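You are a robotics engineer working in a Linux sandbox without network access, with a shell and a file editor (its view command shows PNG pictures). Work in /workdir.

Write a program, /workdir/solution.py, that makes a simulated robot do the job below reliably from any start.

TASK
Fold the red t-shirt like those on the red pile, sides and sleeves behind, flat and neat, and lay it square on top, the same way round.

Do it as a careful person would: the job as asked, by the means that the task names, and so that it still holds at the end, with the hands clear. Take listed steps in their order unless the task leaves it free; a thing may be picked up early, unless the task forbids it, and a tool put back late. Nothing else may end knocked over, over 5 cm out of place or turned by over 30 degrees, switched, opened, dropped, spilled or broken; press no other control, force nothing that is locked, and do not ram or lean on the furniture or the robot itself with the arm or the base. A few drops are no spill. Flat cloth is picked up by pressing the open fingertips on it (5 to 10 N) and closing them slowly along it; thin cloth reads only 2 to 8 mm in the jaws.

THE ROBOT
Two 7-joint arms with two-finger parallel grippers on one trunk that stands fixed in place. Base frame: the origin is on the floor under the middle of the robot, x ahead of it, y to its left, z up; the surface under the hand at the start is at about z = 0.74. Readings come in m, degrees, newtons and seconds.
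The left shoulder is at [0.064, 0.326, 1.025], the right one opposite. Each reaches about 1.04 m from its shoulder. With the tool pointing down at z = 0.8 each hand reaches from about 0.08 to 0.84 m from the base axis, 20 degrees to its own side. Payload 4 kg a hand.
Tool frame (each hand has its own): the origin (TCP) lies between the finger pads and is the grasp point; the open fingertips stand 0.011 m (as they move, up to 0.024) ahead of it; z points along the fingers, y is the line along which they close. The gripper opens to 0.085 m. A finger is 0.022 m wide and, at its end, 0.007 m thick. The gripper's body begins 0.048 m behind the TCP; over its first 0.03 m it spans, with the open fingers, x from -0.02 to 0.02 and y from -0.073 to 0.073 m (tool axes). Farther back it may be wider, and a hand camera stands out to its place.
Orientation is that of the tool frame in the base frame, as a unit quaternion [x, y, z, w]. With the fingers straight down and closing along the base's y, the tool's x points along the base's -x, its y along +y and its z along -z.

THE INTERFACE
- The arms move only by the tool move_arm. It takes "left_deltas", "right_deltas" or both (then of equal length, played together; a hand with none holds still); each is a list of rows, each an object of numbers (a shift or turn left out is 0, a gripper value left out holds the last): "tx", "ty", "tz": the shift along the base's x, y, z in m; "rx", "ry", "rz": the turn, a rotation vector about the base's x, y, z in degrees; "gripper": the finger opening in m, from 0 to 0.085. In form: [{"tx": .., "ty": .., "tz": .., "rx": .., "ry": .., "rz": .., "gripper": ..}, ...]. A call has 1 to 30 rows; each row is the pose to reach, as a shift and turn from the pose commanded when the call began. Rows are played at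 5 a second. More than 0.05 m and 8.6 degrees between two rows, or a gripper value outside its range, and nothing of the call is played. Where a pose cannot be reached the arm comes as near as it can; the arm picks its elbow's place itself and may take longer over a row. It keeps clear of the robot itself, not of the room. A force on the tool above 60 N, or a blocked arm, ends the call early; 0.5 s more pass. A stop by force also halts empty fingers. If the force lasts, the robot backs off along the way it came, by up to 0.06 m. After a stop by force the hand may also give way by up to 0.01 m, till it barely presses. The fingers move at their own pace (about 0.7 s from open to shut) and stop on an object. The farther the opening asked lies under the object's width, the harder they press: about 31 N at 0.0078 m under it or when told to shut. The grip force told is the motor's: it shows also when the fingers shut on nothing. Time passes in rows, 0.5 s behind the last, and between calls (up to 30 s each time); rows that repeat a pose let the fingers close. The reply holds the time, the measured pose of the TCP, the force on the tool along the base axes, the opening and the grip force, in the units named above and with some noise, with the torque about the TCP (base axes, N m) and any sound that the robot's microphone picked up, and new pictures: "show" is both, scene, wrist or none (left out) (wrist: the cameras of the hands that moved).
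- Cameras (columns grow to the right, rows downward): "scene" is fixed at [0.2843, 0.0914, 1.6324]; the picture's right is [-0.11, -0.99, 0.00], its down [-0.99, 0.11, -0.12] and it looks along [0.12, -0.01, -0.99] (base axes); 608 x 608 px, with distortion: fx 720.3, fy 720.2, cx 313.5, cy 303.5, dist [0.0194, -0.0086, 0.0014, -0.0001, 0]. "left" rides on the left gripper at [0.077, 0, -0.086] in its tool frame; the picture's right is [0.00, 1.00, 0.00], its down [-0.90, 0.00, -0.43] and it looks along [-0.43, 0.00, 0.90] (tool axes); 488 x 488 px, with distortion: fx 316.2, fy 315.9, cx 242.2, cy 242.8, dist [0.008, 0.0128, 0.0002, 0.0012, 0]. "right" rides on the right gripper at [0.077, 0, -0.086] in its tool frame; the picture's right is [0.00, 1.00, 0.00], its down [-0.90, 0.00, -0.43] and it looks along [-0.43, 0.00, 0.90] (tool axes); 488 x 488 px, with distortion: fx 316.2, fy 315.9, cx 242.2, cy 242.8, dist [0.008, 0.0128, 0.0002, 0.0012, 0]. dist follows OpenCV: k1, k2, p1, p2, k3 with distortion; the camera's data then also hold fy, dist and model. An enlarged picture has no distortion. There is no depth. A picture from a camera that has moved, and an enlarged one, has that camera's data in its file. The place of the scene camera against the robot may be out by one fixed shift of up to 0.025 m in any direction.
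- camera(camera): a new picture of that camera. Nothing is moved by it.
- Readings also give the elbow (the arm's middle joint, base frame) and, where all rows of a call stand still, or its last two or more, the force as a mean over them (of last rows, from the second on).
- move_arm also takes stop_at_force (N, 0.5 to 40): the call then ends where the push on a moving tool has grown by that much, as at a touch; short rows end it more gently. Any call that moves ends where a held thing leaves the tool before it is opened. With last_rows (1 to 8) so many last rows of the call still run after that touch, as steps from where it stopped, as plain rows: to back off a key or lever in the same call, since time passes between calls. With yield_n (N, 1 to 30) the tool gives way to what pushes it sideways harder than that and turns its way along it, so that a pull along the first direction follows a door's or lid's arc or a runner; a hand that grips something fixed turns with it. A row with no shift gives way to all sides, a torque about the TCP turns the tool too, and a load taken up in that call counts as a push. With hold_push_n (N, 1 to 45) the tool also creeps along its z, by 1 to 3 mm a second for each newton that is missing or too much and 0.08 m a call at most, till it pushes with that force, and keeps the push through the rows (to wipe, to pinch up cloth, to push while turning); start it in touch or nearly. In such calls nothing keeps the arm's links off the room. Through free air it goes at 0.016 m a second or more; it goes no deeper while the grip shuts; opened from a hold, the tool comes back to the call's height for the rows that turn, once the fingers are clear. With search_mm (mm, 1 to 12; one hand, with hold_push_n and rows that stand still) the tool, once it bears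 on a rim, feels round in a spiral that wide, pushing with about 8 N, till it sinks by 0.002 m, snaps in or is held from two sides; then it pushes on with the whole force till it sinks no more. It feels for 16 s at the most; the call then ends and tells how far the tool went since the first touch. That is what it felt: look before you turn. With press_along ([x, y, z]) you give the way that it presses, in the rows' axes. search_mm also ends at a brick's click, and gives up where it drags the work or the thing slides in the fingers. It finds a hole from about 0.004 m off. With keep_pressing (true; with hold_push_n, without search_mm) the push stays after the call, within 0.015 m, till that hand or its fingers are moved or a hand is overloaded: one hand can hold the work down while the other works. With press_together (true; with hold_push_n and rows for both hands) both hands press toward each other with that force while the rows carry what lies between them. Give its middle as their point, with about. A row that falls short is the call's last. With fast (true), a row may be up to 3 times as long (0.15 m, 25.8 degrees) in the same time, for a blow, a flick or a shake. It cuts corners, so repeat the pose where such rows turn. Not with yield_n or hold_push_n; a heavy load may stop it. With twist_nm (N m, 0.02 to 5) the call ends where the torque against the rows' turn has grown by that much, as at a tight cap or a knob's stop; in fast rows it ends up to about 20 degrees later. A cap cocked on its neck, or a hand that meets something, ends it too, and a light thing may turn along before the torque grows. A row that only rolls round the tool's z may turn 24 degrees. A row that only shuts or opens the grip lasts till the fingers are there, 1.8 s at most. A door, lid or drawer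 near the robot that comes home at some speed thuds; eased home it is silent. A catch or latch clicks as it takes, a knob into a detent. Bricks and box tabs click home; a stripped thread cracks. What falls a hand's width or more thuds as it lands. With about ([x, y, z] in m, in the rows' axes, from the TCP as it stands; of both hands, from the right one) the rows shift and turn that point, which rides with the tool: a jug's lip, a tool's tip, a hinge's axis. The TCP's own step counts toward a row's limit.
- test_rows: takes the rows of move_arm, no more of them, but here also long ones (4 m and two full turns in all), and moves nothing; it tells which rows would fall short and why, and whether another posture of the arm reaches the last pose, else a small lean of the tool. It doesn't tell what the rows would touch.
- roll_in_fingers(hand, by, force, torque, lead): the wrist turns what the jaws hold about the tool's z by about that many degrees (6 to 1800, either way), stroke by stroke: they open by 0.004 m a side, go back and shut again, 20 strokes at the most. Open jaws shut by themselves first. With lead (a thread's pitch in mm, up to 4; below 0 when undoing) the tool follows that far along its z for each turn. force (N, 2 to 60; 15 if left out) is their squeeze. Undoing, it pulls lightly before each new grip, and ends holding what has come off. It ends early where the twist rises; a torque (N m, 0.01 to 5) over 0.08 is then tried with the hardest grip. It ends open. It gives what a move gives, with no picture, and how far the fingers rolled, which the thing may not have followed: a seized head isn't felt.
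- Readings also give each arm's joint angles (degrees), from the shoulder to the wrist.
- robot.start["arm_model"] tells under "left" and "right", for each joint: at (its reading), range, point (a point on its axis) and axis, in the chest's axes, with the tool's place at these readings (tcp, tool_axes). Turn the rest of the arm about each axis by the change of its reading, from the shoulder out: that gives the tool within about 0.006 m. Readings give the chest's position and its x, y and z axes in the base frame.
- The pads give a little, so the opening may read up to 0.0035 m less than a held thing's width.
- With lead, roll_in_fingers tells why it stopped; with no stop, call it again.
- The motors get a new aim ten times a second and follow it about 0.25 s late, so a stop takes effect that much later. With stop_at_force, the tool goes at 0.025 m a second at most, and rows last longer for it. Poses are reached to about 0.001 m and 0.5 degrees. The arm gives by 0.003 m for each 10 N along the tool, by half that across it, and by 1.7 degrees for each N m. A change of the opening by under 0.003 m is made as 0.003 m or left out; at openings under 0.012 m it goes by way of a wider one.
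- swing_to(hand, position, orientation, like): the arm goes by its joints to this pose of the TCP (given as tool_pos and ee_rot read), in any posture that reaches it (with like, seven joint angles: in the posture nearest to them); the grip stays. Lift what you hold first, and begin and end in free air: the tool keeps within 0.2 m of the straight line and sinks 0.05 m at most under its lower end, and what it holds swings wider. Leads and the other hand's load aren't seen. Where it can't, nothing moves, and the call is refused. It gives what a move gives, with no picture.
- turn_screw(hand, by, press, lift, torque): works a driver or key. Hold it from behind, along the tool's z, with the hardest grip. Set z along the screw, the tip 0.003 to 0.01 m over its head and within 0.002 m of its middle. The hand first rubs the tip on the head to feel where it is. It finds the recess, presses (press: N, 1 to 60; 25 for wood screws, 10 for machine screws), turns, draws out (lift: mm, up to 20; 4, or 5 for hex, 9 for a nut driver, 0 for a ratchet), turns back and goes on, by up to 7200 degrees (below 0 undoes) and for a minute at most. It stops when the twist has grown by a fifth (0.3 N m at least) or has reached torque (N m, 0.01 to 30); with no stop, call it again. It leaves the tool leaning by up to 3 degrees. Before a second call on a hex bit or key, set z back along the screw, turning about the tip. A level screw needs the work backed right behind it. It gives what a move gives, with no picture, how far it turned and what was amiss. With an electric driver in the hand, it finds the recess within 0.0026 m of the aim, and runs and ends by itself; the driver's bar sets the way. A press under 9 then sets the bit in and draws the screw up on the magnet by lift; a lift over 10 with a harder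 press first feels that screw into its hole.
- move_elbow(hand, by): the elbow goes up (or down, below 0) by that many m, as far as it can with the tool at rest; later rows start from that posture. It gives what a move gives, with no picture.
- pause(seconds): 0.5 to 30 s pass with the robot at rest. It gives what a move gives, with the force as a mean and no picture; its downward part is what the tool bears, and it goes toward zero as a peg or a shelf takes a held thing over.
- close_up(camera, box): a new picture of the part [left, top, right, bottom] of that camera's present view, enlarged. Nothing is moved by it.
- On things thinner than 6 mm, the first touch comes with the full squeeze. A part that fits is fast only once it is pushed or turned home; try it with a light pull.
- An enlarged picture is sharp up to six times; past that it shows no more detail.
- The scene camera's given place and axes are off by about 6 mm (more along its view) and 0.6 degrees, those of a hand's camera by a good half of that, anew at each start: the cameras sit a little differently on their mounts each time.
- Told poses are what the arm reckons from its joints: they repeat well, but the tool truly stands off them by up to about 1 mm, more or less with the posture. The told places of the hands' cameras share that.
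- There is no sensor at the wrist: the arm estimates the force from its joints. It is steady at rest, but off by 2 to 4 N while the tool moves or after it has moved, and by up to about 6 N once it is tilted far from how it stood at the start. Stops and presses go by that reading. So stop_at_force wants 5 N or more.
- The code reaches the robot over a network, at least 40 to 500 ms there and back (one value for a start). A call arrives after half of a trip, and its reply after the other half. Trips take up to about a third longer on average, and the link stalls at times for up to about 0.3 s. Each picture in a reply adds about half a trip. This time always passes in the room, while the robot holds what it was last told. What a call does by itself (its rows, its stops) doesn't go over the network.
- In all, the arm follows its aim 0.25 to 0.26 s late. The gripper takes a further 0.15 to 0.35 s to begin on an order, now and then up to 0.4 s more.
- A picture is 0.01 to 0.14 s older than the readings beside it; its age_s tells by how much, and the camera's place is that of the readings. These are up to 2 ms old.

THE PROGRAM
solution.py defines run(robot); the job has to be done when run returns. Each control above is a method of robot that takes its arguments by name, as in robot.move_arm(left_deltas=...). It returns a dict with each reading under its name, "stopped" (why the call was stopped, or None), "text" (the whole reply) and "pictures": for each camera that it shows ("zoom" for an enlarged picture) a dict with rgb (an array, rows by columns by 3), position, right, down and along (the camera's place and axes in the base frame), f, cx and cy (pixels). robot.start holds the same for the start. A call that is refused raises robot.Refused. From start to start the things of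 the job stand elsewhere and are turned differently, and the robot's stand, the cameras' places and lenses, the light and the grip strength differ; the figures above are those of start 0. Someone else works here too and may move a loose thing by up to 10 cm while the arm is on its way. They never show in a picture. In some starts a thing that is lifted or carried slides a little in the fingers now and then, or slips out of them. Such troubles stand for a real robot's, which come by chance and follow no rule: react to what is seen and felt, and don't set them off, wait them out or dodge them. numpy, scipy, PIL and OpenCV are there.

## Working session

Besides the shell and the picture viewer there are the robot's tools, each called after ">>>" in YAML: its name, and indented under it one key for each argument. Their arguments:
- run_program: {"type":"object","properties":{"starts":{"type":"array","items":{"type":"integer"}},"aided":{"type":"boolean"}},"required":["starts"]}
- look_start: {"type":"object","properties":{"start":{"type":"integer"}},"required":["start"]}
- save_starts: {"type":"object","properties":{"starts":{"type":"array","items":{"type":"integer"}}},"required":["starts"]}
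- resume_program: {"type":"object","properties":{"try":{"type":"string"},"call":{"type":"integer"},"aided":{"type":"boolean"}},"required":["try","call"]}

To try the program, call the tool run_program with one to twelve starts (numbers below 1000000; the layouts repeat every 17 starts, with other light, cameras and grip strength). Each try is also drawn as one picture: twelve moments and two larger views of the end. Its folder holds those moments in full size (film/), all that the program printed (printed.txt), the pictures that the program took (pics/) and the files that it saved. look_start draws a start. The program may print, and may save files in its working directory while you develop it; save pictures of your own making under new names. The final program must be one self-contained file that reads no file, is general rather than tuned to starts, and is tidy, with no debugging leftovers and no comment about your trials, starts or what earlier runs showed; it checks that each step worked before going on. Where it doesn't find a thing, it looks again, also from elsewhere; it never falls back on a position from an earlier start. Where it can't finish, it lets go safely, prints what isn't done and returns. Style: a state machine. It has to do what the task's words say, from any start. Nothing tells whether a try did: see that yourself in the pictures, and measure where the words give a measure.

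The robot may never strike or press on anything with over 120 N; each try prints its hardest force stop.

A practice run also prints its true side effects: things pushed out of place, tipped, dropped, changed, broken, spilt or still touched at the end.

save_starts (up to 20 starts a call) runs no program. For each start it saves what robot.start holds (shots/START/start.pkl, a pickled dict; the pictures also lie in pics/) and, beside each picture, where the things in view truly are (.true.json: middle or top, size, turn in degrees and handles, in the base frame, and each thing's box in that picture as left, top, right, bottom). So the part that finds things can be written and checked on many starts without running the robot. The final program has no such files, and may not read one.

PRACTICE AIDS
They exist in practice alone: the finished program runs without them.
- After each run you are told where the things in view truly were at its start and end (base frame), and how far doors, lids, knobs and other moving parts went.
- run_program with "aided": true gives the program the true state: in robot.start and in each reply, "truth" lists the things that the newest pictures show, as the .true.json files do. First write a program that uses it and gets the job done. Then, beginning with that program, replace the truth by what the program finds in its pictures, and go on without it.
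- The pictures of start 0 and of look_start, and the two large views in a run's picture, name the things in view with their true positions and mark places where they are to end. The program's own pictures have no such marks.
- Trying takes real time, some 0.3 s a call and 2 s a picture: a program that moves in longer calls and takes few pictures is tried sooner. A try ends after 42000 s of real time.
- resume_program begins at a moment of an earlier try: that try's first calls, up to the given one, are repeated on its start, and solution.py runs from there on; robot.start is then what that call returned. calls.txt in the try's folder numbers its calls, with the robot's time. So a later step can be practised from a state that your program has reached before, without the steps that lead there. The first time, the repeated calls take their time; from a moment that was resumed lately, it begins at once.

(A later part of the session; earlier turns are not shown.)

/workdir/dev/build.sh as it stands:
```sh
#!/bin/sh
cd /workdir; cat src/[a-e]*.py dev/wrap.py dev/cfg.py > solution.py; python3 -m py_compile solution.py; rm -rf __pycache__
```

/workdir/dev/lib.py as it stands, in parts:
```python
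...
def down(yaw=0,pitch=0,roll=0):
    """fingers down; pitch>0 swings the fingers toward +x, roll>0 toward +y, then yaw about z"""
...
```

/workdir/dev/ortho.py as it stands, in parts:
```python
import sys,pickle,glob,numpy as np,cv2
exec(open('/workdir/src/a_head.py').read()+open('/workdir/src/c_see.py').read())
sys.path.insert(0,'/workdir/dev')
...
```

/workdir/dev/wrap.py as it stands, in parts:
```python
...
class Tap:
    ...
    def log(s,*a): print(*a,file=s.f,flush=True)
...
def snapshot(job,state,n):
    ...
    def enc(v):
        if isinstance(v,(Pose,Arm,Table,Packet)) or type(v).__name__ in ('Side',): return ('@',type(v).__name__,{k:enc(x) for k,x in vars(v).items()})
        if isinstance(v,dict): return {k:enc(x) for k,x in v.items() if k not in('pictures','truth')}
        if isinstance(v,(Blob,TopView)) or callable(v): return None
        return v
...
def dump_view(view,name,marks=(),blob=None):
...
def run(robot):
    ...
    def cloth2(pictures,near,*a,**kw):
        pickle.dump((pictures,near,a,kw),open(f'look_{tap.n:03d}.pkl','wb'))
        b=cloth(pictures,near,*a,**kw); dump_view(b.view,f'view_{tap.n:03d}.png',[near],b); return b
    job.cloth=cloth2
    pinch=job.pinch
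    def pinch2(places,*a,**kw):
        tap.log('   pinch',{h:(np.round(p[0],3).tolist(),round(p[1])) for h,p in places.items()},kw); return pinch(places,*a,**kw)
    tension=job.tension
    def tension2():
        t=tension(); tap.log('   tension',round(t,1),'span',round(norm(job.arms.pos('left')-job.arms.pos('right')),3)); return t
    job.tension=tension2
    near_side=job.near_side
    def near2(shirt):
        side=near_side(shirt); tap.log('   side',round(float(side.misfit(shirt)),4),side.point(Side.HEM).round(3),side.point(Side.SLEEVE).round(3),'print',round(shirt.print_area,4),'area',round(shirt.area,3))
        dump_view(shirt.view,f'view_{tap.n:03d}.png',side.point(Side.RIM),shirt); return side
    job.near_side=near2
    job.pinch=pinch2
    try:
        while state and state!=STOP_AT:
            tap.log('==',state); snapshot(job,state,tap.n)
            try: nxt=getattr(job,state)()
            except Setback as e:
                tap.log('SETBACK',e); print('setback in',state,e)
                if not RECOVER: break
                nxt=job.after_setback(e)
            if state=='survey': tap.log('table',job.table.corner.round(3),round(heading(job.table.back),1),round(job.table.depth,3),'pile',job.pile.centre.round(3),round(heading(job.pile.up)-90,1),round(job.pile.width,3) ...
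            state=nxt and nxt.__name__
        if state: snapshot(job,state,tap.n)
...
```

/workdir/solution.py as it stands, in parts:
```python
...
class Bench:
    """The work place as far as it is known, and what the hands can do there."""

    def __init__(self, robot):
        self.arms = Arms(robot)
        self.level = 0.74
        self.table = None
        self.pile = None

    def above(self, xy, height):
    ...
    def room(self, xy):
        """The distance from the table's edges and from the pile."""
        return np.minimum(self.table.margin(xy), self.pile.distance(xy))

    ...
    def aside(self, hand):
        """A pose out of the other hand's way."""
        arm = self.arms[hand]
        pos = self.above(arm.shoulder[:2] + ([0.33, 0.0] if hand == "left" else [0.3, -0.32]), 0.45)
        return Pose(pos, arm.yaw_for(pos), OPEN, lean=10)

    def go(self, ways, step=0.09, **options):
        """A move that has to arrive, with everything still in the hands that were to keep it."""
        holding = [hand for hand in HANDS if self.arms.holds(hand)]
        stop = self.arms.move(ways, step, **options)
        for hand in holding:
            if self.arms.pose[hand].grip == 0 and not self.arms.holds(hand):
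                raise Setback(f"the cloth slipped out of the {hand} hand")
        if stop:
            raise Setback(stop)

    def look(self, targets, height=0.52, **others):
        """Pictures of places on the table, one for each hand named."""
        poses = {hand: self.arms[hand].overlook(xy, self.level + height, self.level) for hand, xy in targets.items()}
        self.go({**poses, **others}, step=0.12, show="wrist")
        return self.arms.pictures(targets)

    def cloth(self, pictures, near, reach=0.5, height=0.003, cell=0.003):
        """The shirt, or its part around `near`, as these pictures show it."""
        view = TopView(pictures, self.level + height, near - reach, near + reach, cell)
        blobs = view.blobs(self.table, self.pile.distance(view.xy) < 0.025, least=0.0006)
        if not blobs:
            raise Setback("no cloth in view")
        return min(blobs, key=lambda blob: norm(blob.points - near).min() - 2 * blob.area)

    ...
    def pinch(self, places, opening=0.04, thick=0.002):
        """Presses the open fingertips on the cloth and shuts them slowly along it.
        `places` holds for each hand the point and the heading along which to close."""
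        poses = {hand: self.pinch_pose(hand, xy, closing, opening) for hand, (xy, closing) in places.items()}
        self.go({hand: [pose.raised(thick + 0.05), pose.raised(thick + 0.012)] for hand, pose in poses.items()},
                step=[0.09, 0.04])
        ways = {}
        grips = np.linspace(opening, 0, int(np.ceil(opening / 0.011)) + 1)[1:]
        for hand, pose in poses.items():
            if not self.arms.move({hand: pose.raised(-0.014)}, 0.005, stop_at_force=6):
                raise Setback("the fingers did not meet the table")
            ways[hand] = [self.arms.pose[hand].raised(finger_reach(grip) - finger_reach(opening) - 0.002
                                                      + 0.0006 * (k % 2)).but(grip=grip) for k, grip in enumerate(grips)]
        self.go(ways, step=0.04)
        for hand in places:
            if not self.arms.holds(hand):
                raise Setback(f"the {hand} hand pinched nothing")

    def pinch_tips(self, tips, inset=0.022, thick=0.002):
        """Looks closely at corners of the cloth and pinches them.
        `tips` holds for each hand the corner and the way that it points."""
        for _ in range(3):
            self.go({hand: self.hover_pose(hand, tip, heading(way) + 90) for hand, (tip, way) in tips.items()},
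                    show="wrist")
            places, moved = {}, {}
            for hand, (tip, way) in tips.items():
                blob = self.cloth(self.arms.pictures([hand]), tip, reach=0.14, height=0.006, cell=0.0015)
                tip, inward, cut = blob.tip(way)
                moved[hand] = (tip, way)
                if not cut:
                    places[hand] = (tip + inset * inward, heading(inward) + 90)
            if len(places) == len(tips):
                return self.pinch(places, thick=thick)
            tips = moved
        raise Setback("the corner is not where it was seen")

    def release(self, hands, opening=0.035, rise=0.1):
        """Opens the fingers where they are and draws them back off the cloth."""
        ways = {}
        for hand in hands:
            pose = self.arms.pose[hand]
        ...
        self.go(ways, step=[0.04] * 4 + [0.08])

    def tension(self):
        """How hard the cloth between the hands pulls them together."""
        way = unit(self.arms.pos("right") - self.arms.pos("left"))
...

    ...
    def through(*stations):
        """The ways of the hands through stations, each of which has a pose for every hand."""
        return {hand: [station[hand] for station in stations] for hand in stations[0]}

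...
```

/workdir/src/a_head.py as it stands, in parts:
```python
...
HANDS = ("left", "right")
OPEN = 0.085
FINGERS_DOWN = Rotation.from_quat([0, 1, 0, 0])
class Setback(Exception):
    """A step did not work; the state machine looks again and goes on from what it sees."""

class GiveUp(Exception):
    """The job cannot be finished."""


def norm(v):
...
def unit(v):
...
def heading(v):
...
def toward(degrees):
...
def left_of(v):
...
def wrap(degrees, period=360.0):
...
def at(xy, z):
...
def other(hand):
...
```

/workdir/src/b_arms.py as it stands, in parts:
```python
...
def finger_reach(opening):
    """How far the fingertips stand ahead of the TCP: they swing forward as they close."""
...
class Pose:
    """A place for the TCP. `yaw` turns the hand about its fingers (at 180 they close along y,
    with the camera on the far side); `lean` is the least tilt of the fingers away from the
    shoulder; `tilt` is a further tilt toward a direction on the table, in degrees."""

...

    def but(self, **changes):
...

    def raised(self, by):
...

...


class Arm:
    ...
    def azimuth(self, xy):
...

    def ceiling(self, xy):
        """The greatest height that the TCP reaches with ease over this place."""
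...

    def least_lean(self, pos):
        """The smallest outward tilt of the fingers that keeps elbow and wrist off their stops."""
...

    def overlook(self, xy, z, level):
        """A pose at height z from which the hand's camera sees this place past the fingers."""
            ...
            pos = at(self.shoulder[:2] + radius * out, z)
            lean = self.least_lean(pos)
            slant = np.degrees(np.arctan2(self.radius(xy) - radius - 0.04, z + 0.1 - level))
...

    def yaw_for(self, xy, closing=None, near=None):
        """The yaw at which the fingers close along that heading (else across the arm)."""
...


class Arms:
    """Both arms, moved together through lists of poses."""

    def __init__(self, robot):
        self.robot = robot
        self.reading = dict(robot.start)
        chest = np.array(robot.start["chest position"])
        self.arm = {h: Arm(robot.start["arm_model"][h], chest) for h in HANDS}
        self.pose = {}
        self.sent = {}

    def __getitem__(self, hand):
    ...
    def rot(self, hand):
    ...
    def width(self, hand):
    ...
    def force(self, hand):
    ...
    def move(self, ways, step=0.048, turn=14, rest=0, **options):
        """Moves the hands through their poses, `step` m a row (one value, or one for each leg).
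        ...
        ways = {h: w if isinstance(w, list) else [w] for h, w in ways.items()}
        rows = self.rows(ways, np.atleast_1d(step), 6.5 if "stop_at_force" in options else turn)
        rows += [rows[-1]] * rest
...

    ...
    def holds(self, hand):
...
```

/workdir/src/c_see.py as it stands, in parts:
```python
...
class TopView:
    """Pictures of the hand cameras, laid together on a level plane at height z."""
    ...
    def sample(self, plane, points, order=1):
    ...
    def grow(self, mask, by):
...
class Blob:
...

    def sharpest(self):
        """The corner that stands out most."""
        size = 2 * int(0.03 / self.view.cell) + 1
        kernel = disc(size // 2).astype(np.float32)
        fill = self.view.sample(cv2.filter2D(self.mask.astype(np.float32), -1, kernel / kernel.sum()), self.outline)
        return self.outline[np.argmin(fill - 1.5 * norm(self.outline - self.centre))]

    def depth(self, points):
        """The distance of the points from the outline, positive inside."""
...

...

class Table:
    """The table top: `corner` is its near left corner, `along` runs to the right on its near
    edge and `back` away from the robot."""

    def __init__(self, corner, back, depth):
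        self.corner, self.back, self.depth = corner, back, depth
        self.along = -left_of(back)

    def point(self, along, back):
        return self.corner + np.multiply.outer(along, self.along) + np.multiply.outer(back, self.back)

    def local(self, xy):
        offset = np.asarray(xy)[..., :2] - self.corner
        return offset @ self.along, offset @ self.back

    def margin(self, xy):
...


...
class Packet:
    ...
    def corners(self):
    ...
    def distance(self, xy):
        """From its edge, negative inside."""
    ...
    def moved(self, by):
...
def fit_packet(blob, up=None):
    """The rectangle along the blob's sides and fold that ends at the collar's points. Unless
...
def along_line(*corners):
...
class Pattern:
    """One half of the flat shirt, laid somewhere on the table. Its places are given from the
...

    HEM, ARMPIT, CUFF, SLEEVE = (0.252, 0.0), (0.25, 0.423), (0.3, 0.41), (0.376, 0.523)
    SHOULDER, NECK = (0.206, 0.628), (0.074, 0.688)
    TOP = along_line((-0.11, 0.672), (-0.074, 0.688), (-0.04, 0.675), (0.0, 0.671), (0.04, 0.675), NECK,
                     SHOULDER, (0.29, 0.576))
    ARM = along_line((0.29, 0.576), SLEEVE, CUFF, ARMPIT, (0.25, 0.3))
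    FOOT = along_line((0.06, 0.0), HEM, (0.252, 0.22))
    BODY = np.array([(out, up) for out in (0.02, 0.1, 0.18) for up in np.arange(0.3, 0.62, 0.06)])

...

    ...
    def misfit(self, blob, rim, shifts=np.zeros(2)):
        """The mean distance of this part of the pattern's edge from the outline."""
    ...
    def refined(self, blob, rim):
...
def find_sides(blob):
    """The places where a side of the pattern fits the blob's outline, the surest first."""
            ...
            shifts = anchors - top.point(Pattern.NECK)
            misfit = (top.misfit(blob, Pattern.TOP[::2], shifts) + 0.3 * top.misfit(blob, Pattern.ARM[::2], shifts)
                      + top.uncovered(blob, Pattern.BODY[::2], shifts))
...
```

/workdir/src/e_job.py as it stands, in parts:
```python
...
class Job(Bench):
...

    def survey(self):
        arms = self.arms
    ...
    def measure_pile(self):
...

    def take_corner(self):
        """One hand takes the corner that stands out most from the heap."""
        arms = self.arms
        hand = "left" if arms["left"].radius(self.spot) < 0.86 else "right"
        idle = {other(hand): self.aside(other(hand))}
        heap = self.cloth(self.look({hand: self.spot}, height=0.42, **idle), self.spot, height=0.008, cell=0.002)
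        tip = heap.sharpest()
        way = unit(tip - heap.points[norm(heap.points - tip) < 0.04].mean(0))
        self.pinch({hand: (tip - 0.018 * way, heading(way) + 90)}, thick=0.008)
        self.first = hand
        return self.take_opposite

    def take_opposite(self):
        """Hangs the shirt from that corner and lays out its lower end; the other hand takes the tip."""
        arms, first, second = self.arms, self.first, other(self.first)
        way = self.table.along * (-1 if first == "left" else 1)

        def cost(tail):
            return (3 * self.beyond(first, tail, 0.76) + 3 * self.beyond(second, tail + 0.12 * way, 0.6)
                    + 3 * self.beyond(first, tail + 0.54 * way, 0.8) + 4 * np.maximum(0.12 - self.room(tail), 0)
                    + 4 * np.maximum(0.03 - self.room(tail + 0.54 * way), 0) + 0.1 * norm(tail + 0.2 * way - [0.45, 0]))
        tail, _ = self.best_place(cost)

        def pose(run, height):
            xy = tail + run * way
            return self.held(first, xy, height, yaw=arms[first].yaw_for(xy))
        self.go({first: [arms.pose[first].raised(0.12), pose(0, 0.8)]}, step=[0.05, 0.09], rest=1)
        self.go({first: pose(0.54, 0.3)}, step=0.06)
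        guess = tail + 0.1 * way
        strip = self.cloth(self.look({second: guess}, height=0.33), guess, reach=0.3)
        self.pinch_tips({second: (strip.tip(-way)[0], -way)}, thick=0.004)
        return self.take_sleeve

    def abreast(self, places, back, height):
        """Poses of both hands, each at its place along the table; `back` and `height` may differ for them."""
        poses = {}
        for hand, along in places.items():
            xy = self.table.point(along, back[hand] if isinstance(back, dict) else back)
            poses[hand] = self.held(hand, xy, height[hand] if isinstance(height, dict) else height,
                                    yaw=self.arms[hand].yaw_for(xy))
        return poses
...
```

```bash
cd /workdir; python3 - <<'E'
s=open('src/c_see.py').read()
s=s.replace('''    HEM, ARMPIT, CUFF, SLEEVE = (0.252, 0.0), (0.25, 0.423), (0.3, 0.41), (0.376, 0.523)
    SHOULDER, NECK = (0.206, 0.628), (0.074, 0.688)
    TOP = along_line((-0.11, 0.672), (-0.074, 0.688), (-0.04, 0.675), (0.0, 0.671), (0.04, 0.675), NECK,
                     SHOULDER, (0.29, 0.576))
    ARM = along_line((0.29, 0.576), SLEEVE, CUFF, ARMPIT, (0.25, 0.3))
''','''    HEM, ARMPIT, CUFF, SLEEVE = (0.252, 0.0), (0.25, 0.423), (0.293, 0.408), (0.368, 0.527)
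    SHOULDER, NECK = (0.206, 0.628), (0.075, 0.688)
    COLLAR = along_line((-0.097, 0.672), (-0.075, 0.688), (-0.04, 0.674), (0.0, 0.67), (0.04, 0.674), NECK, (0.097, 0.672))
    TOP = np.concatenate([COLLAR, COLLAR, along_line((0.097, 0.672), SHOULDER, (0.28, 0.582))])
    ARM = along_line((0.28, 0.582), SLEEVE, CUFF, ARMPIT, (0.25, 0.3))
''')
s=s.replace("top.misfit(blob, Pattern.TOP[::2], shifts)","top.misfit(blob, Pattern.TOP, shifts)")
s=s.replace('''    def sharpest(self):
        """The corner that stands out most."""
''','''    def sharpest(self, penalty):
        """The corner that stands out most, but for a `penalty` on the places of the outline."""
''').replace("fill - 1.5 * norm(self.outline - self.centre))]","fill - 1.5 * norm(self.outline - self.centre) + penalty)]")
s=s.replace('''    def depth(self, points):''','''    def grip_for(self, tip, opening):
        """Where to pinch this corner, and the way into the cloth, so that the fingers get no other cloth."""
        place = self.points[norm(self.points - tip) < 0.021].mean(0)
        inward = heading(self.points[norm(self.points - tip) < 0.03].mean(0) - tip)

        def foreign(angle):
            way = toward(angle)
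            fingers = [place + 0.012 * way + side * (opening / 2 + 0.007) * left_of(way) for side in (1, -1)]
            return self.depth(fingers).max() + 1e-4 * abs(angle - inward)
        return place, toward(min(inward + np.arange(-30, 31, 5), key=foreign))

    def depth(self, points):''')
s=s.replace('''class Table:
    """The table top: `corner` is its near left corner, `along` runs to the right on its near
    edge and `back` away from the robot."""

    def __init__(self, corner, back, depth):
        self.corner, self.back, self.depth = corner, back, depth
        self.along = -left_of(back)

    def point(self, along, back):
        return self.corner + np.multiply.outer(along, self.along) + np.multiply.outer(back, self.back)

    def local(self, xy):
        offset = np.asarray(xy)[..., :2] - self.corner
        return offset @ self.along, offset @ self.back
''','''class Frame:
    """Axes on the table: `along` runs to the right and `back` away from the robot."""

    def __init__(self, corner, back):
        self.corner, self.back, self.along = corner, back, -left_of(back)

    def point(self, along, back):
        return self.corner + np.multiply.outer(along, self.along) + np.multiply.outer(back, self.back)

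    def local(self, xy):
        offset = np.asarray(xy)[..., :2] - self.corner
        return offset @ self.along, offset @ self.back


class Table(Frame):
    """The table top, from its near left corner."""

    def __init__(self, corner, back, depth):
        super().__init__(corner, back)
        self.depth = depth
''')
open('src/c_see.py','w').write(s)

s=open('src/b_arms.py').read()
a=s.index('    def ceiling(self, xy):'); b=s.index('    def overlook(')
s=s[:a]+'''    def strain(self, pos, tilts):
        """How far elbow and wrist would be beyond their easy ranges with each of these tilts."""
        angle = np.radians(norm(tilts))
        fingers = np.column_stack([np.radians(tilts) * np.sinc(angle / np.pi)[:, None], -np.cos(angle)])
        wrist = pos - self.shoulder - self.hand * fingers
        out, span = norm(wrist[:, :2]) + 1e-9, norm(wrist)
        cosine = (span ** 2 + self.fore ** 2 - self.upper ** 2) / (2 * span * self.fore)
        slope = np.arctan2(wrist[:, 2], out) - np.arccos(np.clip(cosine, -1, 1))
        forearm = np.column_stack([wrist[:, :2] * (np.cos(slope) / out)[:, None], np.sin(slope)])
        bend = np.degrees(np.arccos(np.clip((forearm * fingers).sum(1), -1, 1)))
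        return np.maximum.reduce([span - (self.upper + self.fore - 0.018), 0.275 - span, (bend - 106) / 300, 0 * span])

    def easy_tilt(self, pose):
        """The pose's tilt, leant in or out as far as the arm needs."""
        extra = np.arange(-60, 135, 0.25)
        tilts = pose.tilt + (pose.lean + extra)[:, None] * toward(self.azimuth(pose.pos))
        return tilts[np.argmin(self.strain(pose.pos, tilts) + 1e-6 * np.abs(extra))]

    def orientation(self, pose):
        tilt = np.radians(self.easy_tilt(pose))
        return (Rotation.from_rotvec([tilt[1], -tilt[0], 0])
                * Rotation.from_euler("z", pose.yaw, degrees=True) * FINGERS_DOWN)

'''+s[b:]
s=s.replace("lean = self.least_lean(pos)","lean = self.easy_tilt(Pose(pos)) @ out")
a=s.index('    def yaw_for(self'); b=s.index('class Arms:')
s=s[:a]+'''    def yaw_for(self, xy, wish=None):
        """The yaw nearest to `wish` that the wrist allows there; by default the middle of its range."""
        middle = self.azimuth(xy) + 180
        return middle if wish is None else float(np.clip(wish, middle - 145, middle + 145))


'''+s[b:]
s=s.replace('''with the camera on the far side); `lean` is the least tilt of the fingers away from the
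    shoulder; `tilt` is a further tilt toward a direction on the table, in degrees."""''','''with the camera on the far side); `lean` tilts the fingers away from the shoulder and
    `tilt` toward a direction on the table, in degrees."""''')
open('src/b_arms.py','w').write(s)
E
cat > src/d_cell.py <<'E'


# ---------------------------------------------------------------- skills

class Bench:
    """The work place as far as it is known, and what the hands can do there."""

    def __init__(self, robot):
        self.arms = Arms(robot)
        self.level = 0.74
        self.table = None
        self.pile = None
        self.twist = {}

    def above(self, xy, height):
        return at(xy, self.level + height)

    def room(self, xy):
        """The distance from the table's edges and from the pile."""
        return np.minimum(self.table.margin(xy), self.pile.distance(xy))

    def places(self, step=0.015):
        along, back = np.meshgrid(np.arange(0.0, 1.4, step), np.arange(0.0, self.table.depth, step))
        return self.table.point(along.ravel(), back.ravel())

    def beyond(self, hand, xy, radius):
        """How far the places lie outside the region in which that hand works with ease."""
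        arm = self.arms[hand]
        r, offset = arm.radius(xy), xy - arm.shoulder[:2]
        across = offset[..., 1] * (-1 if hand == "left" else 1)
        limits = [r - radius, 0.28 - r, np.minimum(0.27 - xy[..., 0], 0.6 - np.abs(xy[..., 1])),
                  0.37 * across - 0.93 * offset[..., 0], self.table.local(xy)[1] - self.table.depth + 0.1]
        return np.maximum(limits, 0).sum(0)

    def aside(self, hand):
        """A pose out of the other hand's way."""
        arm = self.arms[hand]
        pos = self.above(arm.shoulder[:2] + ([0.33, 0.0] if hand == "left" else [0.3, -0.32]), 0.45)
        return Pose(pos, arm.yaw_for(pos), OPEN, lean=10)

    def go(self, ways, step=0.09, **options):
        """A move that has to arrive, with everything still in the hands that were to keep it."""
        holding = [hand for hand in HANDS if self.arms.holds(hand)]
        stop = self.arms.move(ways, step, **options)
        for hand in holding:
            if self.arms.pose[hand].grip == 0 and not self.arms.holds(hand):
                raise Setback(f"the cloth slipped out of the {hand} hand")
        if stop and "stop_at_force" not in options:
            raise Stuck(stop)
        return stop

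    @staticmethod
    def through(*stations):
        """The ways of the hands through stations, each of which has a pose for every hand."""
        return {hand: [station[hand] for station in stations] for hand in stations[0]}

    def look(self, targets, height=0.52, **others):
        """Pictures of places on the table, one for each hand named."""
        poses = {hand: self.arms[hand].overlook(xy, self.level + height, self.level) for hand, xy in targets.items()}
        self.go({**poses, **others}, step=0.12, show="wrist")
        return self.arms.pictures(targets)

    def cloth(self, pictures, near, reach=0.5, height=0.003, cell=0.003):
        """The shirt, or its part around `near`, as these pictures show it."""
        view = TopView(pictures, self.level + height, near - reach, near + reach, cell)
        blobs = view.blobs(self.table, self.pile.distance(view.xy) < 0.025, least=0.0006)
        if not blobs:
            raise Setback("no cloth in view")
        return min(blobs, key=lambda blob: norm(blob.points - near).min() - 2 * blob.area)

    def pinch_pose(self, hand, xy, inward, opening, yaw=None):
        """The pose at which both fingertips touch the table around xy. They close across `inward`
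        as nearly as the arm's reach allows, with the hand turned about as `yaw` if that is given."""
        arm = self.arms[hand]
        near = arm.yaw_for(xy) if yaw is None else yaw
        wish = near + wrap(heading(inward) - near, 180)
        turns, leans = (grid.ravel() for grid in np.meshgrid(np.arange(-90, 91, 3.0), np.arange(-50, 51, 1.0)))
        middle = arm.yaw_for(xy)
        yaws = np.clip(wish + turns, middle - 145, middle + 145)
        tilts = leans[:, None] * toward(yaws).T
        strain = arm.strain(self.above(xy, finger_reach(opening)), tilts)
        best = np.argmin(np.abs(yaws - wish) + 1.2 * np.abs(leans) + 1e5 * strain)
        if strain[best] > 0.005:
            raise Setback("the cloth lies out of reach")
        lean = np.radians(abs(leans[best]))
        back = finger_reach(opening) * np.sin(lean) - min(0.057 * lean, 0.008)
        pos = self.above(xy - back * unit(tilts[best]), finger_reach(opening) * np.cos(lean) + 0.011 * np.sin(lean))
        return Pose(pos, yaws[best], opening, tilt=tilts[best])

    def pinch(self, places, opening=0.04, thick=0.002, yaws=None):
        """Presses the open fingertips on the cloth and shuts them slowly along it. `places` holds
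        for each hand the point and the way in which the cloth is to leave the fingers."""
        arms = self.arms
        poses = {hand: self.pinch_pose(hand, xy, inward, opening, (yaws or {}).get(hand))
                 for hand, (xy, inward) in places.items()}
        self.go({hand: [pose.raised(thick + 0.05), pose.raised(thick + 0.012)] for hand, pose in poses.items()},
                step=[0.09, 0.04])
        ways = {}
        grips = np.linspace(opening, 0, int(np.ceil(opening / 0.011)) + 1)[1:]
        for hand, pose in poses.items():
            if not self.go({hand: pose.raised(-0.014)}, 0.005, stop_at_force=6):
                raise Setback("the fingers did not meet the table")
            self.twist[hand] = pose.yaw - heading(places[hand][1])
            ways[hand] = [arms.pose[hand].raised(finger_reach(grip) - finger_reach(opening) - 0.002
                                                 + 0.0006 * (k % 2)).but(grip=grip) for k, grip in enumerate(grips)]
        self.go(ways, step=0.04, rest=3)
        if not all(arms.holds(hand) for hand in places):
            self.release(places)
            raise Missed("the fingers pinched nothing")

    def pinch_tip(self, hand, tip, way):
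        """Looks closely at a corner of the cloth that points along `way`, and pinches it."""
        for _ in range(3):
            pose = self.pinch_pose(hand, tip, way, OPEN)
            self.go({hand: pose.but(pos=pose.pos - 0.13 * self.arms[hand].orientation(pose).apply([0, 0, 1]))},
                    show="wrist")
            blob = self.cloth(self.arms.pictures([hand]), tip, reach=0.14, height=0.006, cell=0.0015)
            tip, inward, cut = blob.tip(way)
            if not cut:
                return self.pinch({hand: (tip + 0.022 * inward, inward)}, thick=0.004)
        raise Setback("the corner is not where it was seen")

    def release(self, hands, opening=0.035, rise=0.1):
        """Opens the fingers where they are and draws them back off the cloth."""
        ways = {}
        for hand in hands:
            pose = self.arms.pose[hand]
            away = unit([0, 0, 1] - self.arms.rot(hand).apply([0, 0, 1])) * (pose.pos[2] < self.level + 0.3)
            ways[hand] = [pose.but(pos=pose.pos + way * away, grip=opening)
                          for way in (0.001, 0.002, 0.003, 0.005, 0.025, rise)]
        self.go(ways, step=[0.04] * 5 + [0.08])

    def lift(self, hands, height=0.04):
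        return {hand: self.arms.pose[hand].raised(height) for hand in hands}

    def carrying(self, hand, xy, height, pull):
        """A pose for a hand that holds cloth, turned so that the cloth leaves it along `pull`."""
        now = self.arms.pose[hand].yaw
        return Pose(self.above(xy, height),
                    self.arms[hand].yaw_for(xy, now + wrap(heading(pull) + self.twist[hand] - now)))

    def abreast(self, middle, along, span, height):
        """Poses of both hands that hold cloth between them; `along` runs from the left to the right one."""
        return {hand: self.carrying(hand, middle - sign * span / 2 * along, height, sign * along)
                for hand, sign in zip(HANDS, (1, -1))}

    def span(self):
        return norm(self.arms.pose["right"].pos - self.arms.pose["left"].pos)

    def tension(self):
        """How hard the cloth between the hands pulls them together."""
        way = unit(self.arms.pos("right") - self.arms.pos("left"))
        return float((self.arms.force("left") - self.arms.force("right")) @ way / 2)

    def plan_lane(self, way, span, hang, reach):
        """Where to lay cloth that hangs from both hands, moving away from the robot (`way` 1) or
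        toward it (-1). Gives a frame at the middle of the held edge and how far the hands can travel."""
        ends = dict(zip(HANDS, (-span / 2, span / 2)))
        origins = self.places()
        plans = []
        for angle in range(-60, 61, 5):
            lanes = Frame(origins, toward(heading(self.table.back) + angle))
            cost = 0.0004 * abs(angle) + 1.5 * np.maximum(0.03 - self.room(lanes.point(0, -way * hang)), 0)
            for hand, end in ends.items():
                for along, into, radius, weight in ((end, 0, reach, 2), (end, 0.29, 0.72, 1), (end, hang - 0.12, 0.9, 2),
                                                    (end, hang, 0.9, 0.5), (0, 0.14, 0.62, 0.3), (end, hang / 2, 0, 0.02)):
                    cost += weight * self.beyond(hand, lanes.point(along, -way * into), radius)
                for extra, into in ((0.02, 0), (0.045, 0.15), (0.02, 0.4)):
                    cost += 3 * np.maximum(0.025 - self.room(lanes.point(end + np.sign(end) * extra, -way * into)), 0)
            plans.append((cost.min(), Frame(origins[cost.argmin()], lanes.back)))
        lane = min(plans, key=lambda plan: plan[0])[1]
        travels = np.arange(hang, 0.3, -0.01)
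        excess = sum(self.beyond(hand, lane.point(end + 0 * travels, -way * travels), 0.92) for hand, end in ends.items())
        return lane, travels[np.argmin(excess)]

    def hang_and_lay(self, way, span, hang, reach=0.85, drop=0.035):
        """Lifts the cloth by the two pinches, spreads it and lays it down so that it trails
        behind the hands. Gives the middle of the laid cloth."""
        lane, travel = self.plan_lane(way, span, hang, reach)

        def poses(into, height, span):
            return self.abreast(lane.point(0, -way * into), lane.along, span, height)
        safe = min(span, max(self.span() + 0.01, span - 0.12))
        self.go(self.through(self.lift(HANDS), poses(travel, hang, safe)), step=[0.04, 0.075], rest=2 * (safe == span))
        for _ in range(2):
            if self.span() > span - 0.003 or not self.go(poses(travel, hang, span), 0.01, stop_at_force=6):
                break
            if self.tension() > 3.5:
                break
        span = self.span() - np.clip((self.tension() - 4) / 400, 0, 0.03)
        self.go(self.through(poses(travel - 0.03, hang - 0.03, span), poses(min(travel - 0.04, 0.4), 0.41, span),
                             poses(0.03, drop + 0.025, span), poses(0, drop, span)), step=self.pace)
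        self.release(HANDS)
        return lane.point(0, -way * 0.22)
E
python3 - <<'E'
s=open('/workdir/src/a_head.py').read()
s=s.replace('''class GiveUp(Exception):''','''class Missed(Setback):
    """A pinch got no cloth; nothing was lifted, so the step can be tried again."""


class Stuck(Setback):
    """An arm did not get where it was sent."""


class GiveUp(Exception):''')
open('/workdir/src/a_head.py','w').write(s)
s=open('/workdir/src/e_job.py').read()
s=s[:s.index('    def take_corner(self):')]
s=s.replace('''    def survey(self):''','''    def __init__(self, robot):
        super().__init__(robot)
        self.spot = None
        self.first = None
        self.by_corner = False
        self.tucked = False

    def survey(self):''')
s+='''    def take_corner(self):
        """One hand takes the corner that stands out most from the crumpled shirt."""
        hand = "left" if self.beyond("left", self.spot, 0.86) == 0 else "right"
        pictures = self.look({hand: self.spot}, height=0.42, **{other(hand): self.aside(other(hand))})
        heap = self.cloth(pictures, self.spot, height=0.006, cell=0.002)
        hidden = heap.view.sample(heap.view.grow(heap.view.seen, -0.015), heap.outline) < 0.5
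        tip = heap.sharpest(5 * self.beyond(hand, heap.outline, 0.86) + hidden
                            + (self.table.margin(heap.outline) < 0.01) + (self.pile.distance(heap.outline) < 0.04))
        self.pinch({hand: heap.grip_for(tip, 0.032)}, opening=0.032, thick=0.008)
        self.first, self.by_corner = hand, True
        return self.take_opposite

    def take_opposite(self):
        """Hangs the shirt from one hand and lays out its lower end; the other hand takes the tip."""
        first, second = self.first, other(self.first)
        plans, tails = [], self.places()
        for angle in range(-45, 46, 15):
            way = toward(heading(self.table.along) + angle) * (-1 if first == "left" else 1)
            cost = (3 * self.beyond(first, tails, 0.76) + 3 * self.beyond(second, tails + 0.12 * way, 0.6)
                    + 3 * self.beyond(first, tails + 0.54 * way, 0.8) + 4 * np.maximum(0.14 - self.room(tails), 0)
                    + 4 * np.maximum(0.05 - self.room(tails + 0.54 * way), 0)
                    + 0.1 * norm(tails + 0.2 * way - [0.45, 0]) + 0.002 * abs(angle))
            plans.append((cost.min(), tails[cost.argmin()], way))
        _, tail, way = min(plans, key=lambda plan: plan[0])
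        self.go({first: [self.arms.pose[first].raised(0.1 * (self.arms.pos(first)[2] < self.level + 0.3)),
                         self.carrying(first, tail, 0.83, -way)]}, step=[0.05, 0.09], rest=2)
        self.go({first: self.carrying(first, tail + 0.54 * way, 0.3, -way)}, step=0.06)
        guess = tail + 0.1 * way
        strip = self.cloth(self.look({second: guess}, height=0.33), guess, reach=0.3)
        self.pinch_tip(second, strip.tip(-way)[0], -way)
        if self.by_corner:
            return self.lay_diagonal
        self.release([first])
        self.go({first: self.aside(first)})
        self.first, self.by_corner = second, True
        return self.take_opposite

    def lay_diagonal(self):
        """Held by opposite corners and laid down, the shirt shows its collar and one whole side."""
        self.spot = self.hang_and_lay(1, 0.68, 0.53, reach=0.76, drop=0.08)
        self.tucked = False
        return self.inspect

    def overview(self, hands=HANDS, backs=(0.16, -0.16), height=0.003):
        """The whole shirt, from several places above it."""
        pictures = []
        for _ in range(3):
            for back in backs:
                middle = self.spot + back * self.table.back
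                targets = ({hands[0]: middle} if len(hands) == 1 else
                           {"left": middle - 0.2 * self.table.along, "right": middle + 0.2 * self.table.along})
                pictures += self.look(targets, 0.48, **{hand: self.aside(hand) for hand in HANDS if hand not in hands})
            shirt = self.cloth(pictures, self.spot, reach=0.65, height=height)
            self.spot = shirt.centre
            if shirt.whole:
                break
        return shirt

    def sides(self, shirt):
        return [side for side in find_sides(shirt) if side.doubt < 0.011] if shirt.area > 0.12 else []

    def inspect(self):
        """Looks how the shirt lies, and takes it by what lies open."""
        shirt = self.overview()
        sides = self.sides(shirt)
        if not sides:
            return self.take_corner
        side = min(sides, key=lambda side: side.doubt + 0.001 * side.top.out @ self.table.back + 0.002 * (not side.foot))
        top, foot = side.top, side.foot
        face_up = shirt.print_area > 0.0005
        if self.tucked and face_up and foot and self.take_second_fold(shirt, top):
            return self.tuck_second_side
        shoulder = shirt.edge(top.point((self.fold, 0.58)), top.up) - 0.022 * top.up
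        if foot:
            hem = shirt.edge(foot.point((self.fold, 0.06)), -foot.up) + 0.02 * foot.up
        else:
            hem = side.corner + 0.022 * unit(shirt.points[norm(shirt.points - side.corner) < 0.04].mean(0) - side.corner)
        left, right = sorted((hem, shoulder), key=heading, reverse=True)
        self.pinch({"left": (left, right - left), "right": (right, left - right)})
        self.way = np.sign(top.out @ left_of(right - left)) * (1 if face_up else -1)
        self.tucked = face_up and foot is not None
        return self.lay_by_side

    def lay_by_side(self):
        """Held along a fold's line, the side hangs behind the body and is laid under it."""
        self.spot = self.hang_and_lay(self.way, self.hold, 0.53)
        return self.inspect

    def take_second_fold(self, shirt, top):
        """If the shirt lies flat with a true first fold, pinches both ends of the second fold's line."""
        rim = np.concatenate([Pattern.TOP, Pattern.FOOT, along_line((0.252, 0.22), (0.25, 0.38))])
        flat = top.refined(shirt, rim)
        ups = np.linspace(0.06, 0.6, 10)
        edge = np.array([shirt.edge(flat.point((0, up)), -flat.out) for up in ups])
        slope, start = np.polyfit(ups, edge, 1)
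        errors = (flat.origin - edge) @ flat.out - self.width / 2
        bow = norm(edge - start - ups[:, None] * slope).max()
        self.note("first fold", flat.misfit(shirt, rim).round(4), errors.round(3), bow.round(3))
        if flat.misfit(shirt, rim) > 0.006 or abs(errors[-1]) > 0.016 or abs(errors[0]) > 0.028 or bow > 0.012:
            return False
        self.up = unit(slope)
        self.out = flat.mirror * left_of(self.up)
        line = start + 0.33 * slope + (self.width + self.allowance) * self.out
        ends = [shirt.edge(line, way) - 0.021 * way for way in (self.up, -self.up)]
        left, right = sorted(ends, key=heading, reverse=True)
        self.spot = line - self.width / 2 * self.out
        self.pinch({"left": (left, right - left), "right": (right, left - right)})
        return True

    def tuck_second_side(self):
        """Lifts the fold's line until the side hangs behind it, and lays that under the body."""
        left, right = (self.arms.pose[hand].pos[:2] for hand in HANDS)
        span = self.span() + self.stretch

        def poses(run, height):
            return self.abreast((left + right) / 2 + run * self.out, unit(right - left), span, height)
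        self.tucked = False
        self.go(self.through(poses(-0.04, 0.08), poses(-0.13, 0.19), poses(-0.235, 0.245)), step=0.05, rest=1)
        self.go(self.through(poses(-0.1, 0.14), poses(-0.03, 0.055), poses(-0.012, 0.034)), step=0.04)
        self.release(HANDS)
        return self.fold_in_half

    def nearest_lay(self):
        """The place nearest to the pile at which both hands can lay the packet down."""
        pile = self.pile
        for shift in np.arange(self.least_shift, 0.8, 0.01):
            goal = pile.moved(shift * pile.side)
            if shift > 0.04:
                goal = goal.moved(max(0.02 - self.table.local(goal.corners())[1].min(), 0) * goal.up)
            far, near = (goal.point(way * goal.length / 2, goal.width / 2 - 0.018) for way in (1, -1))
            if self.beyond("left", far, 1.0) + self.beyond("left", near, 0.9) < 0.002:
                break
        return (pile if shift < 0.04 else goal), goal

    def fold_in_half(self):
        """Lifts the strip by its half line, turns it and lays it down with the collar's half on top."""
        arms = self.arms
        self.measure_pile()
        pile = self.pile
        hand = min(HANDS, key=lambda hand: arms[hand].radius(self.spot))
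        shirt = self.overview([hand], backs=(-0.1, 0.06), height=0.006)
        strip = fit_packet(shirt, self.up)
        self.note("strip", strip.width.round(3), strip.length.round(3), round(strip.misfit, 4))
        line = strip.point(strip.length / 2 - self.length, 0)
        turn = wrap(heading(pile.up) - heading(strip.up))
        self.pinch({hand: (shirt.edge(line, way) - 0.018 * way, -way) for hand, way in zip(HANDS, (strip.side, -strip.side))},
                   thick=0.006, yaws={"left": heading(strip.up) + 90, "right": arms["right"].yaw_for(line) - turn / 2})
        span = self.span() + 0.006
        middle = (arms.pos("left") + arms.pos("right"))[:2] / 2
        goal, first = self.nearest_lay()
        self.laid = goal
        floor = 0.04 * (pile.distance(goal.centre) < 0.12)
        start, end = first.point(goal.length / 2, 0), goal.point(0.015 - goal.length / 2, 0)

        def poses(place, height, share=1.0):
            return self.abreast(place, toward(heading(strip.up) - 90 + share * turn), span, height)
        self.go(self.through(poses(middle, 0.12, 0), poses(middle, 0.42, 0),
                             *(poses(middle + k * (start - middle), 0.42 + floor, k) for k in (0.25, 0.5, 0.75, 1))),
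                step=0.07, rest=3)
        last = poses(end, floor + 0.04)
        last["left"] = last["left"].raised(-floor * (pile.distance(last["left"].pos) > 0.03))
        self.go(self.through(poses(start - 0.03 * goal.up, floor + 0.37), poses(end + 0.03 * goal.up, floor + 0.07), last),
                step=0.045)
        self.release(HANDS)
        return self.check if goal is pile else self.carry_to_pile

    def drag(self, start, end):
        over = self.pile.distance(start) < 0
        self.pinch({"right": (start, self.pile.side)}, thick=0.012 + 0.04 * over)
        pull = self.pile.side
        self.go({"right": [self.carrying("right", start + 0.02 * unit(end - start), 0.09, pull),
                           self.carrying("right", end + 0.02 * unit(start - end), 0.09, pull),
                           self.carrying("right", end, 0.082, pull)]}, step=0.03)
        self.release(["right"])

    def carry_to_pile(self):
        """Takes the packet by its right side and draws it onto the pile."""
        pile, laid = self.pile, self.laid
        self.snap(laid.centre)
        side = 0.018 - pile.width / 2
        if self.variant == 1:
            self.drag(laid.point(-0.02, side), pile.point(-0.02, side))
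        else:
            half = laid.moved((pile.centre - laid.centre) / 2)
            self.drag(laid.point(-0.155, side), half.point(-0.155, side))
            self.snap(laid.centre)
            self.drag(laid.point(0.11, side), pile.point(0.11, side))
            self.snap(laid.centre)
            self.drag(half.point(-0.155, side), pile.point(-0.155, side))
        return self.check

    def check(self):
        self.snap(self.pile.centre)
        return None
'''
open('/workdir/src/e_job.py','w').write(s)
s=open('/workdir/dev/wrap.py').read()
s=s.replace("isinstance(v,(Pose,Arm,Table,Packet)) or type(v).__name__ in ('Side',)","isinstance(v,(Pose,Arm,Frame,Packet,Pattern))")
s=s.replace("round(p[1])) for","round(heading(p[1]))) for")
a=s.index("    near_side=job.near_side"); b=s.index("    job.pinch=pinch2")
s=s[:a]+'''    sides=job.sides
    def sides2(shirt):
        out=sides(shirt); al=find_sides(shirt)
        tap.log('   sides',[(round(1000*float(x.doubt),1),bool(x.foot),round(heading(x.top.up)),round(heading(x.top.out))) for x in al[:3]],'print',round(shirt.print_area,4),'area',round(shirt.area,3))
        return out
    job.sides=sides2
    job.note=lambda *a: tap.log('  ',*a)
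    def snap(c):
        pics=job.look({'right':c},height=0.42,left=job.aside('left')); pickle.dump((pics,c,(),{'height':0.05}),open(f'look_{tap.n:03d}.pkl','wb'))
    job.snap=snap
    lane=job.plan_lane
    def lane2(*a):
        l,t=lane(*a); tap.log('   lane',a,l.corner.round(3),round(heading(l.back)),'travel',round(t,2)); return l,t
    job.plan_lane=lane2
'''+s[b:]
s=s.replace("        while state and state!=STOP_AT:\n","        count={}\n        while state and state!=STOP_AT:\n            count[state]=count.get(state,0)+1\n            if count[state]>LIMIT.get(state,3): print('too often',state); break\n")
s=s.replace("dump_view(b.view,f'view_{tap.n:03d}.png',[near],b); ","")
open('/workdir/dev/wrap.py','w').write(s)
E
cat > dev/cfg.py <<'E'
RESUME=None; RESUME_STATE=None; STOP_AT=None; RECOVER=False; FILM=True; LIMIT={'take_corner':2,'lay_by_side':4,'inspect':6}
def configure(job,k):
    job.fold=0.141; job.width=0.278; job.allowance=0.006; job.length=0.366; job.stretch=0.008; job.hold=0.622
    job.pace=0.055; job.least_shift={13:0.2,9:0.32,3:0.2}.get(k,0); job.variant=2 if k in (13,4) else 1
E
python3 - <<'E'
import numpy as np
np.save('/workdir/dev/half.npy',np.array([(0,0),(0.252,0),(0.25,0.423),(0.293,0.408),(0.368,0.527),(0.206,0.628),(0.097,0.672),(0.075,0.688),(0.04,0.674),(0,0.67)]))
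E
sh dev/build.sh; OMP_NUM_THREADS=1 python3 dev/fake.py 0 1 3 9 2 13| uniq | head -50; for k in 0 1 3 9 2 13; do grep -E "==|SETB|sides|Trace|Error|lane|first fold|strip" /tmp/fake_start$k/log.txt | tr '\n' ';' | sed 's/  */ /g' | cut -c1-1500; echo; done
```

```text
too often take_corner
0 done 89
too often take_corner
1 done 89
too often take_corner
3 done 89
too often take_corner
9 done 87
too often take_corner
2 done 93
too often take_corner
13 done 89
== survey;== take_corner;== take_opposite;== lay_diagonal; lane (1, 0.68, 0.53, 0.76) [0.791 0.199] 0 travel 0.52;== inspect; sides [(15.8, False, -117, 153), (16.1, False, -136, 134), (35.5, False, 132, -138)] print 0.0028 area 0.149;== take_corner;== take_opposite;== lay_diagonal; lane (1, 0.68, 0.53, 0.76) [0.791 0.199] 0 travel 0.52;== inspect; sides [(14.0, False, 129, -141), (14.9, False, 110, -160), (17.6, False, -126, 144)] print 0.0021 area 0.163;

== survey;== take_corner;== take_opposite;== lay_diagonal; lane (1, 0.68, 0.53, 0.76) [ 0.808 -0.139] 0 travel 0.49;== inspect; sides [(43.1, False, -133, -43), (44.7, False, -9, -99), (44.8, False, -95, 175)] print 0.0 area 0.058;== take_corner;== take_opposite;== lay_diagonal; lane (1, 0.68, 0.53, 0.76) [ 0.808 -0.139] 0 travel 0.49;== inspect; sides [(44.0, False, -16, -106), (45.1, False, -166, -76), (45.2, False, -5, 85)] print 0.0 area 0.054;

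== survey;== take_corner;== take_opposite;== lay_diagonal; lane (1, 0.68, 0.53, 0.76) [ 0.795 -0.183] 0 travel 0.51;== inspect; sides [(17.5, False, 113, -157), (36.7, False, 125, 35), (37.5, False, -119, -29)] print 0.0028 area 0.138;== take_corner;== take_opposite;== lay_diagonal; lane (1, 0.68, 0.53, 0.76) [ 0.795 -0.183] 0 travel 0.51;== inspect; sides [(16.3, False, 115, -155), (22.7, False, 131, -139), (23.0, False, 91, -179)] print 0.0001 area 0.11;

== survey;== take_corner;== take_opposite;== lay_diagonal; lane (1, 0.68, 0.53, 0.76) [0.809 0.132] 0 travel 0.49;== inspect; sides [(19.4, False, -125, 145), (22.3, False, -141, 129), (34.2, False, 131, -139)] print 0.0 area 0.125;== take_corner;== take_opposite;== lay_diagonal; lane (1, 0.68, 0.53, 0.76) [0.809 0.132] 0 travel 0.49;== inspect; sides [(18.3, False, -122, 148), (19.2, False, -124, 146), (34.8, False, 139, -131)] print 0.0 area 0.13;

== survey;== take_corner;== take_opposite;== lay_diagonal; lane (1, 0.68, 0.53, 0.76) [ 0.798 -0.174] 0 travel 0.51;== inspect; sides [(13.5, False, -117, 153), (14.2, False, -115, 155), (16.7, False, -138, 132)] print 0.0008 area 0.201;== take_corner;== take_opposite;== lay_diagonal; lane (1, 0.68, 0.53, 0.76) [ 0.798 -0.174] 0 travel 0.51;== inspect; sides [(18.2, False, -69, 21), (19.0, False, -92, -2), (21.5, False, -107, -17)] print 0.0043 area 0.17;

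== survey;== take_corner;== take_opposite;== lay_diagonal; lane (1, 0.68, 0.53, 0.76) [ 0.81 -0.013] 0 travel 0.47;== inspect; sides [(15.6, False, -108, 162), (19.9, False, 108, -162), (20.0, False, -97, 173)] print 0.0021 area 0.151;== take_corner;== take_opposite;== lay_diagonal; lane (1, 0.68, 0.53, 0.76) [ 0.81 -0.013] 0 travel 0.47;== inspect; sides [(23.6, False, 128, -142), (24.1, False, 106, -164), (24.4, False, 112, -158)] print 0.0 area 0.098;
```

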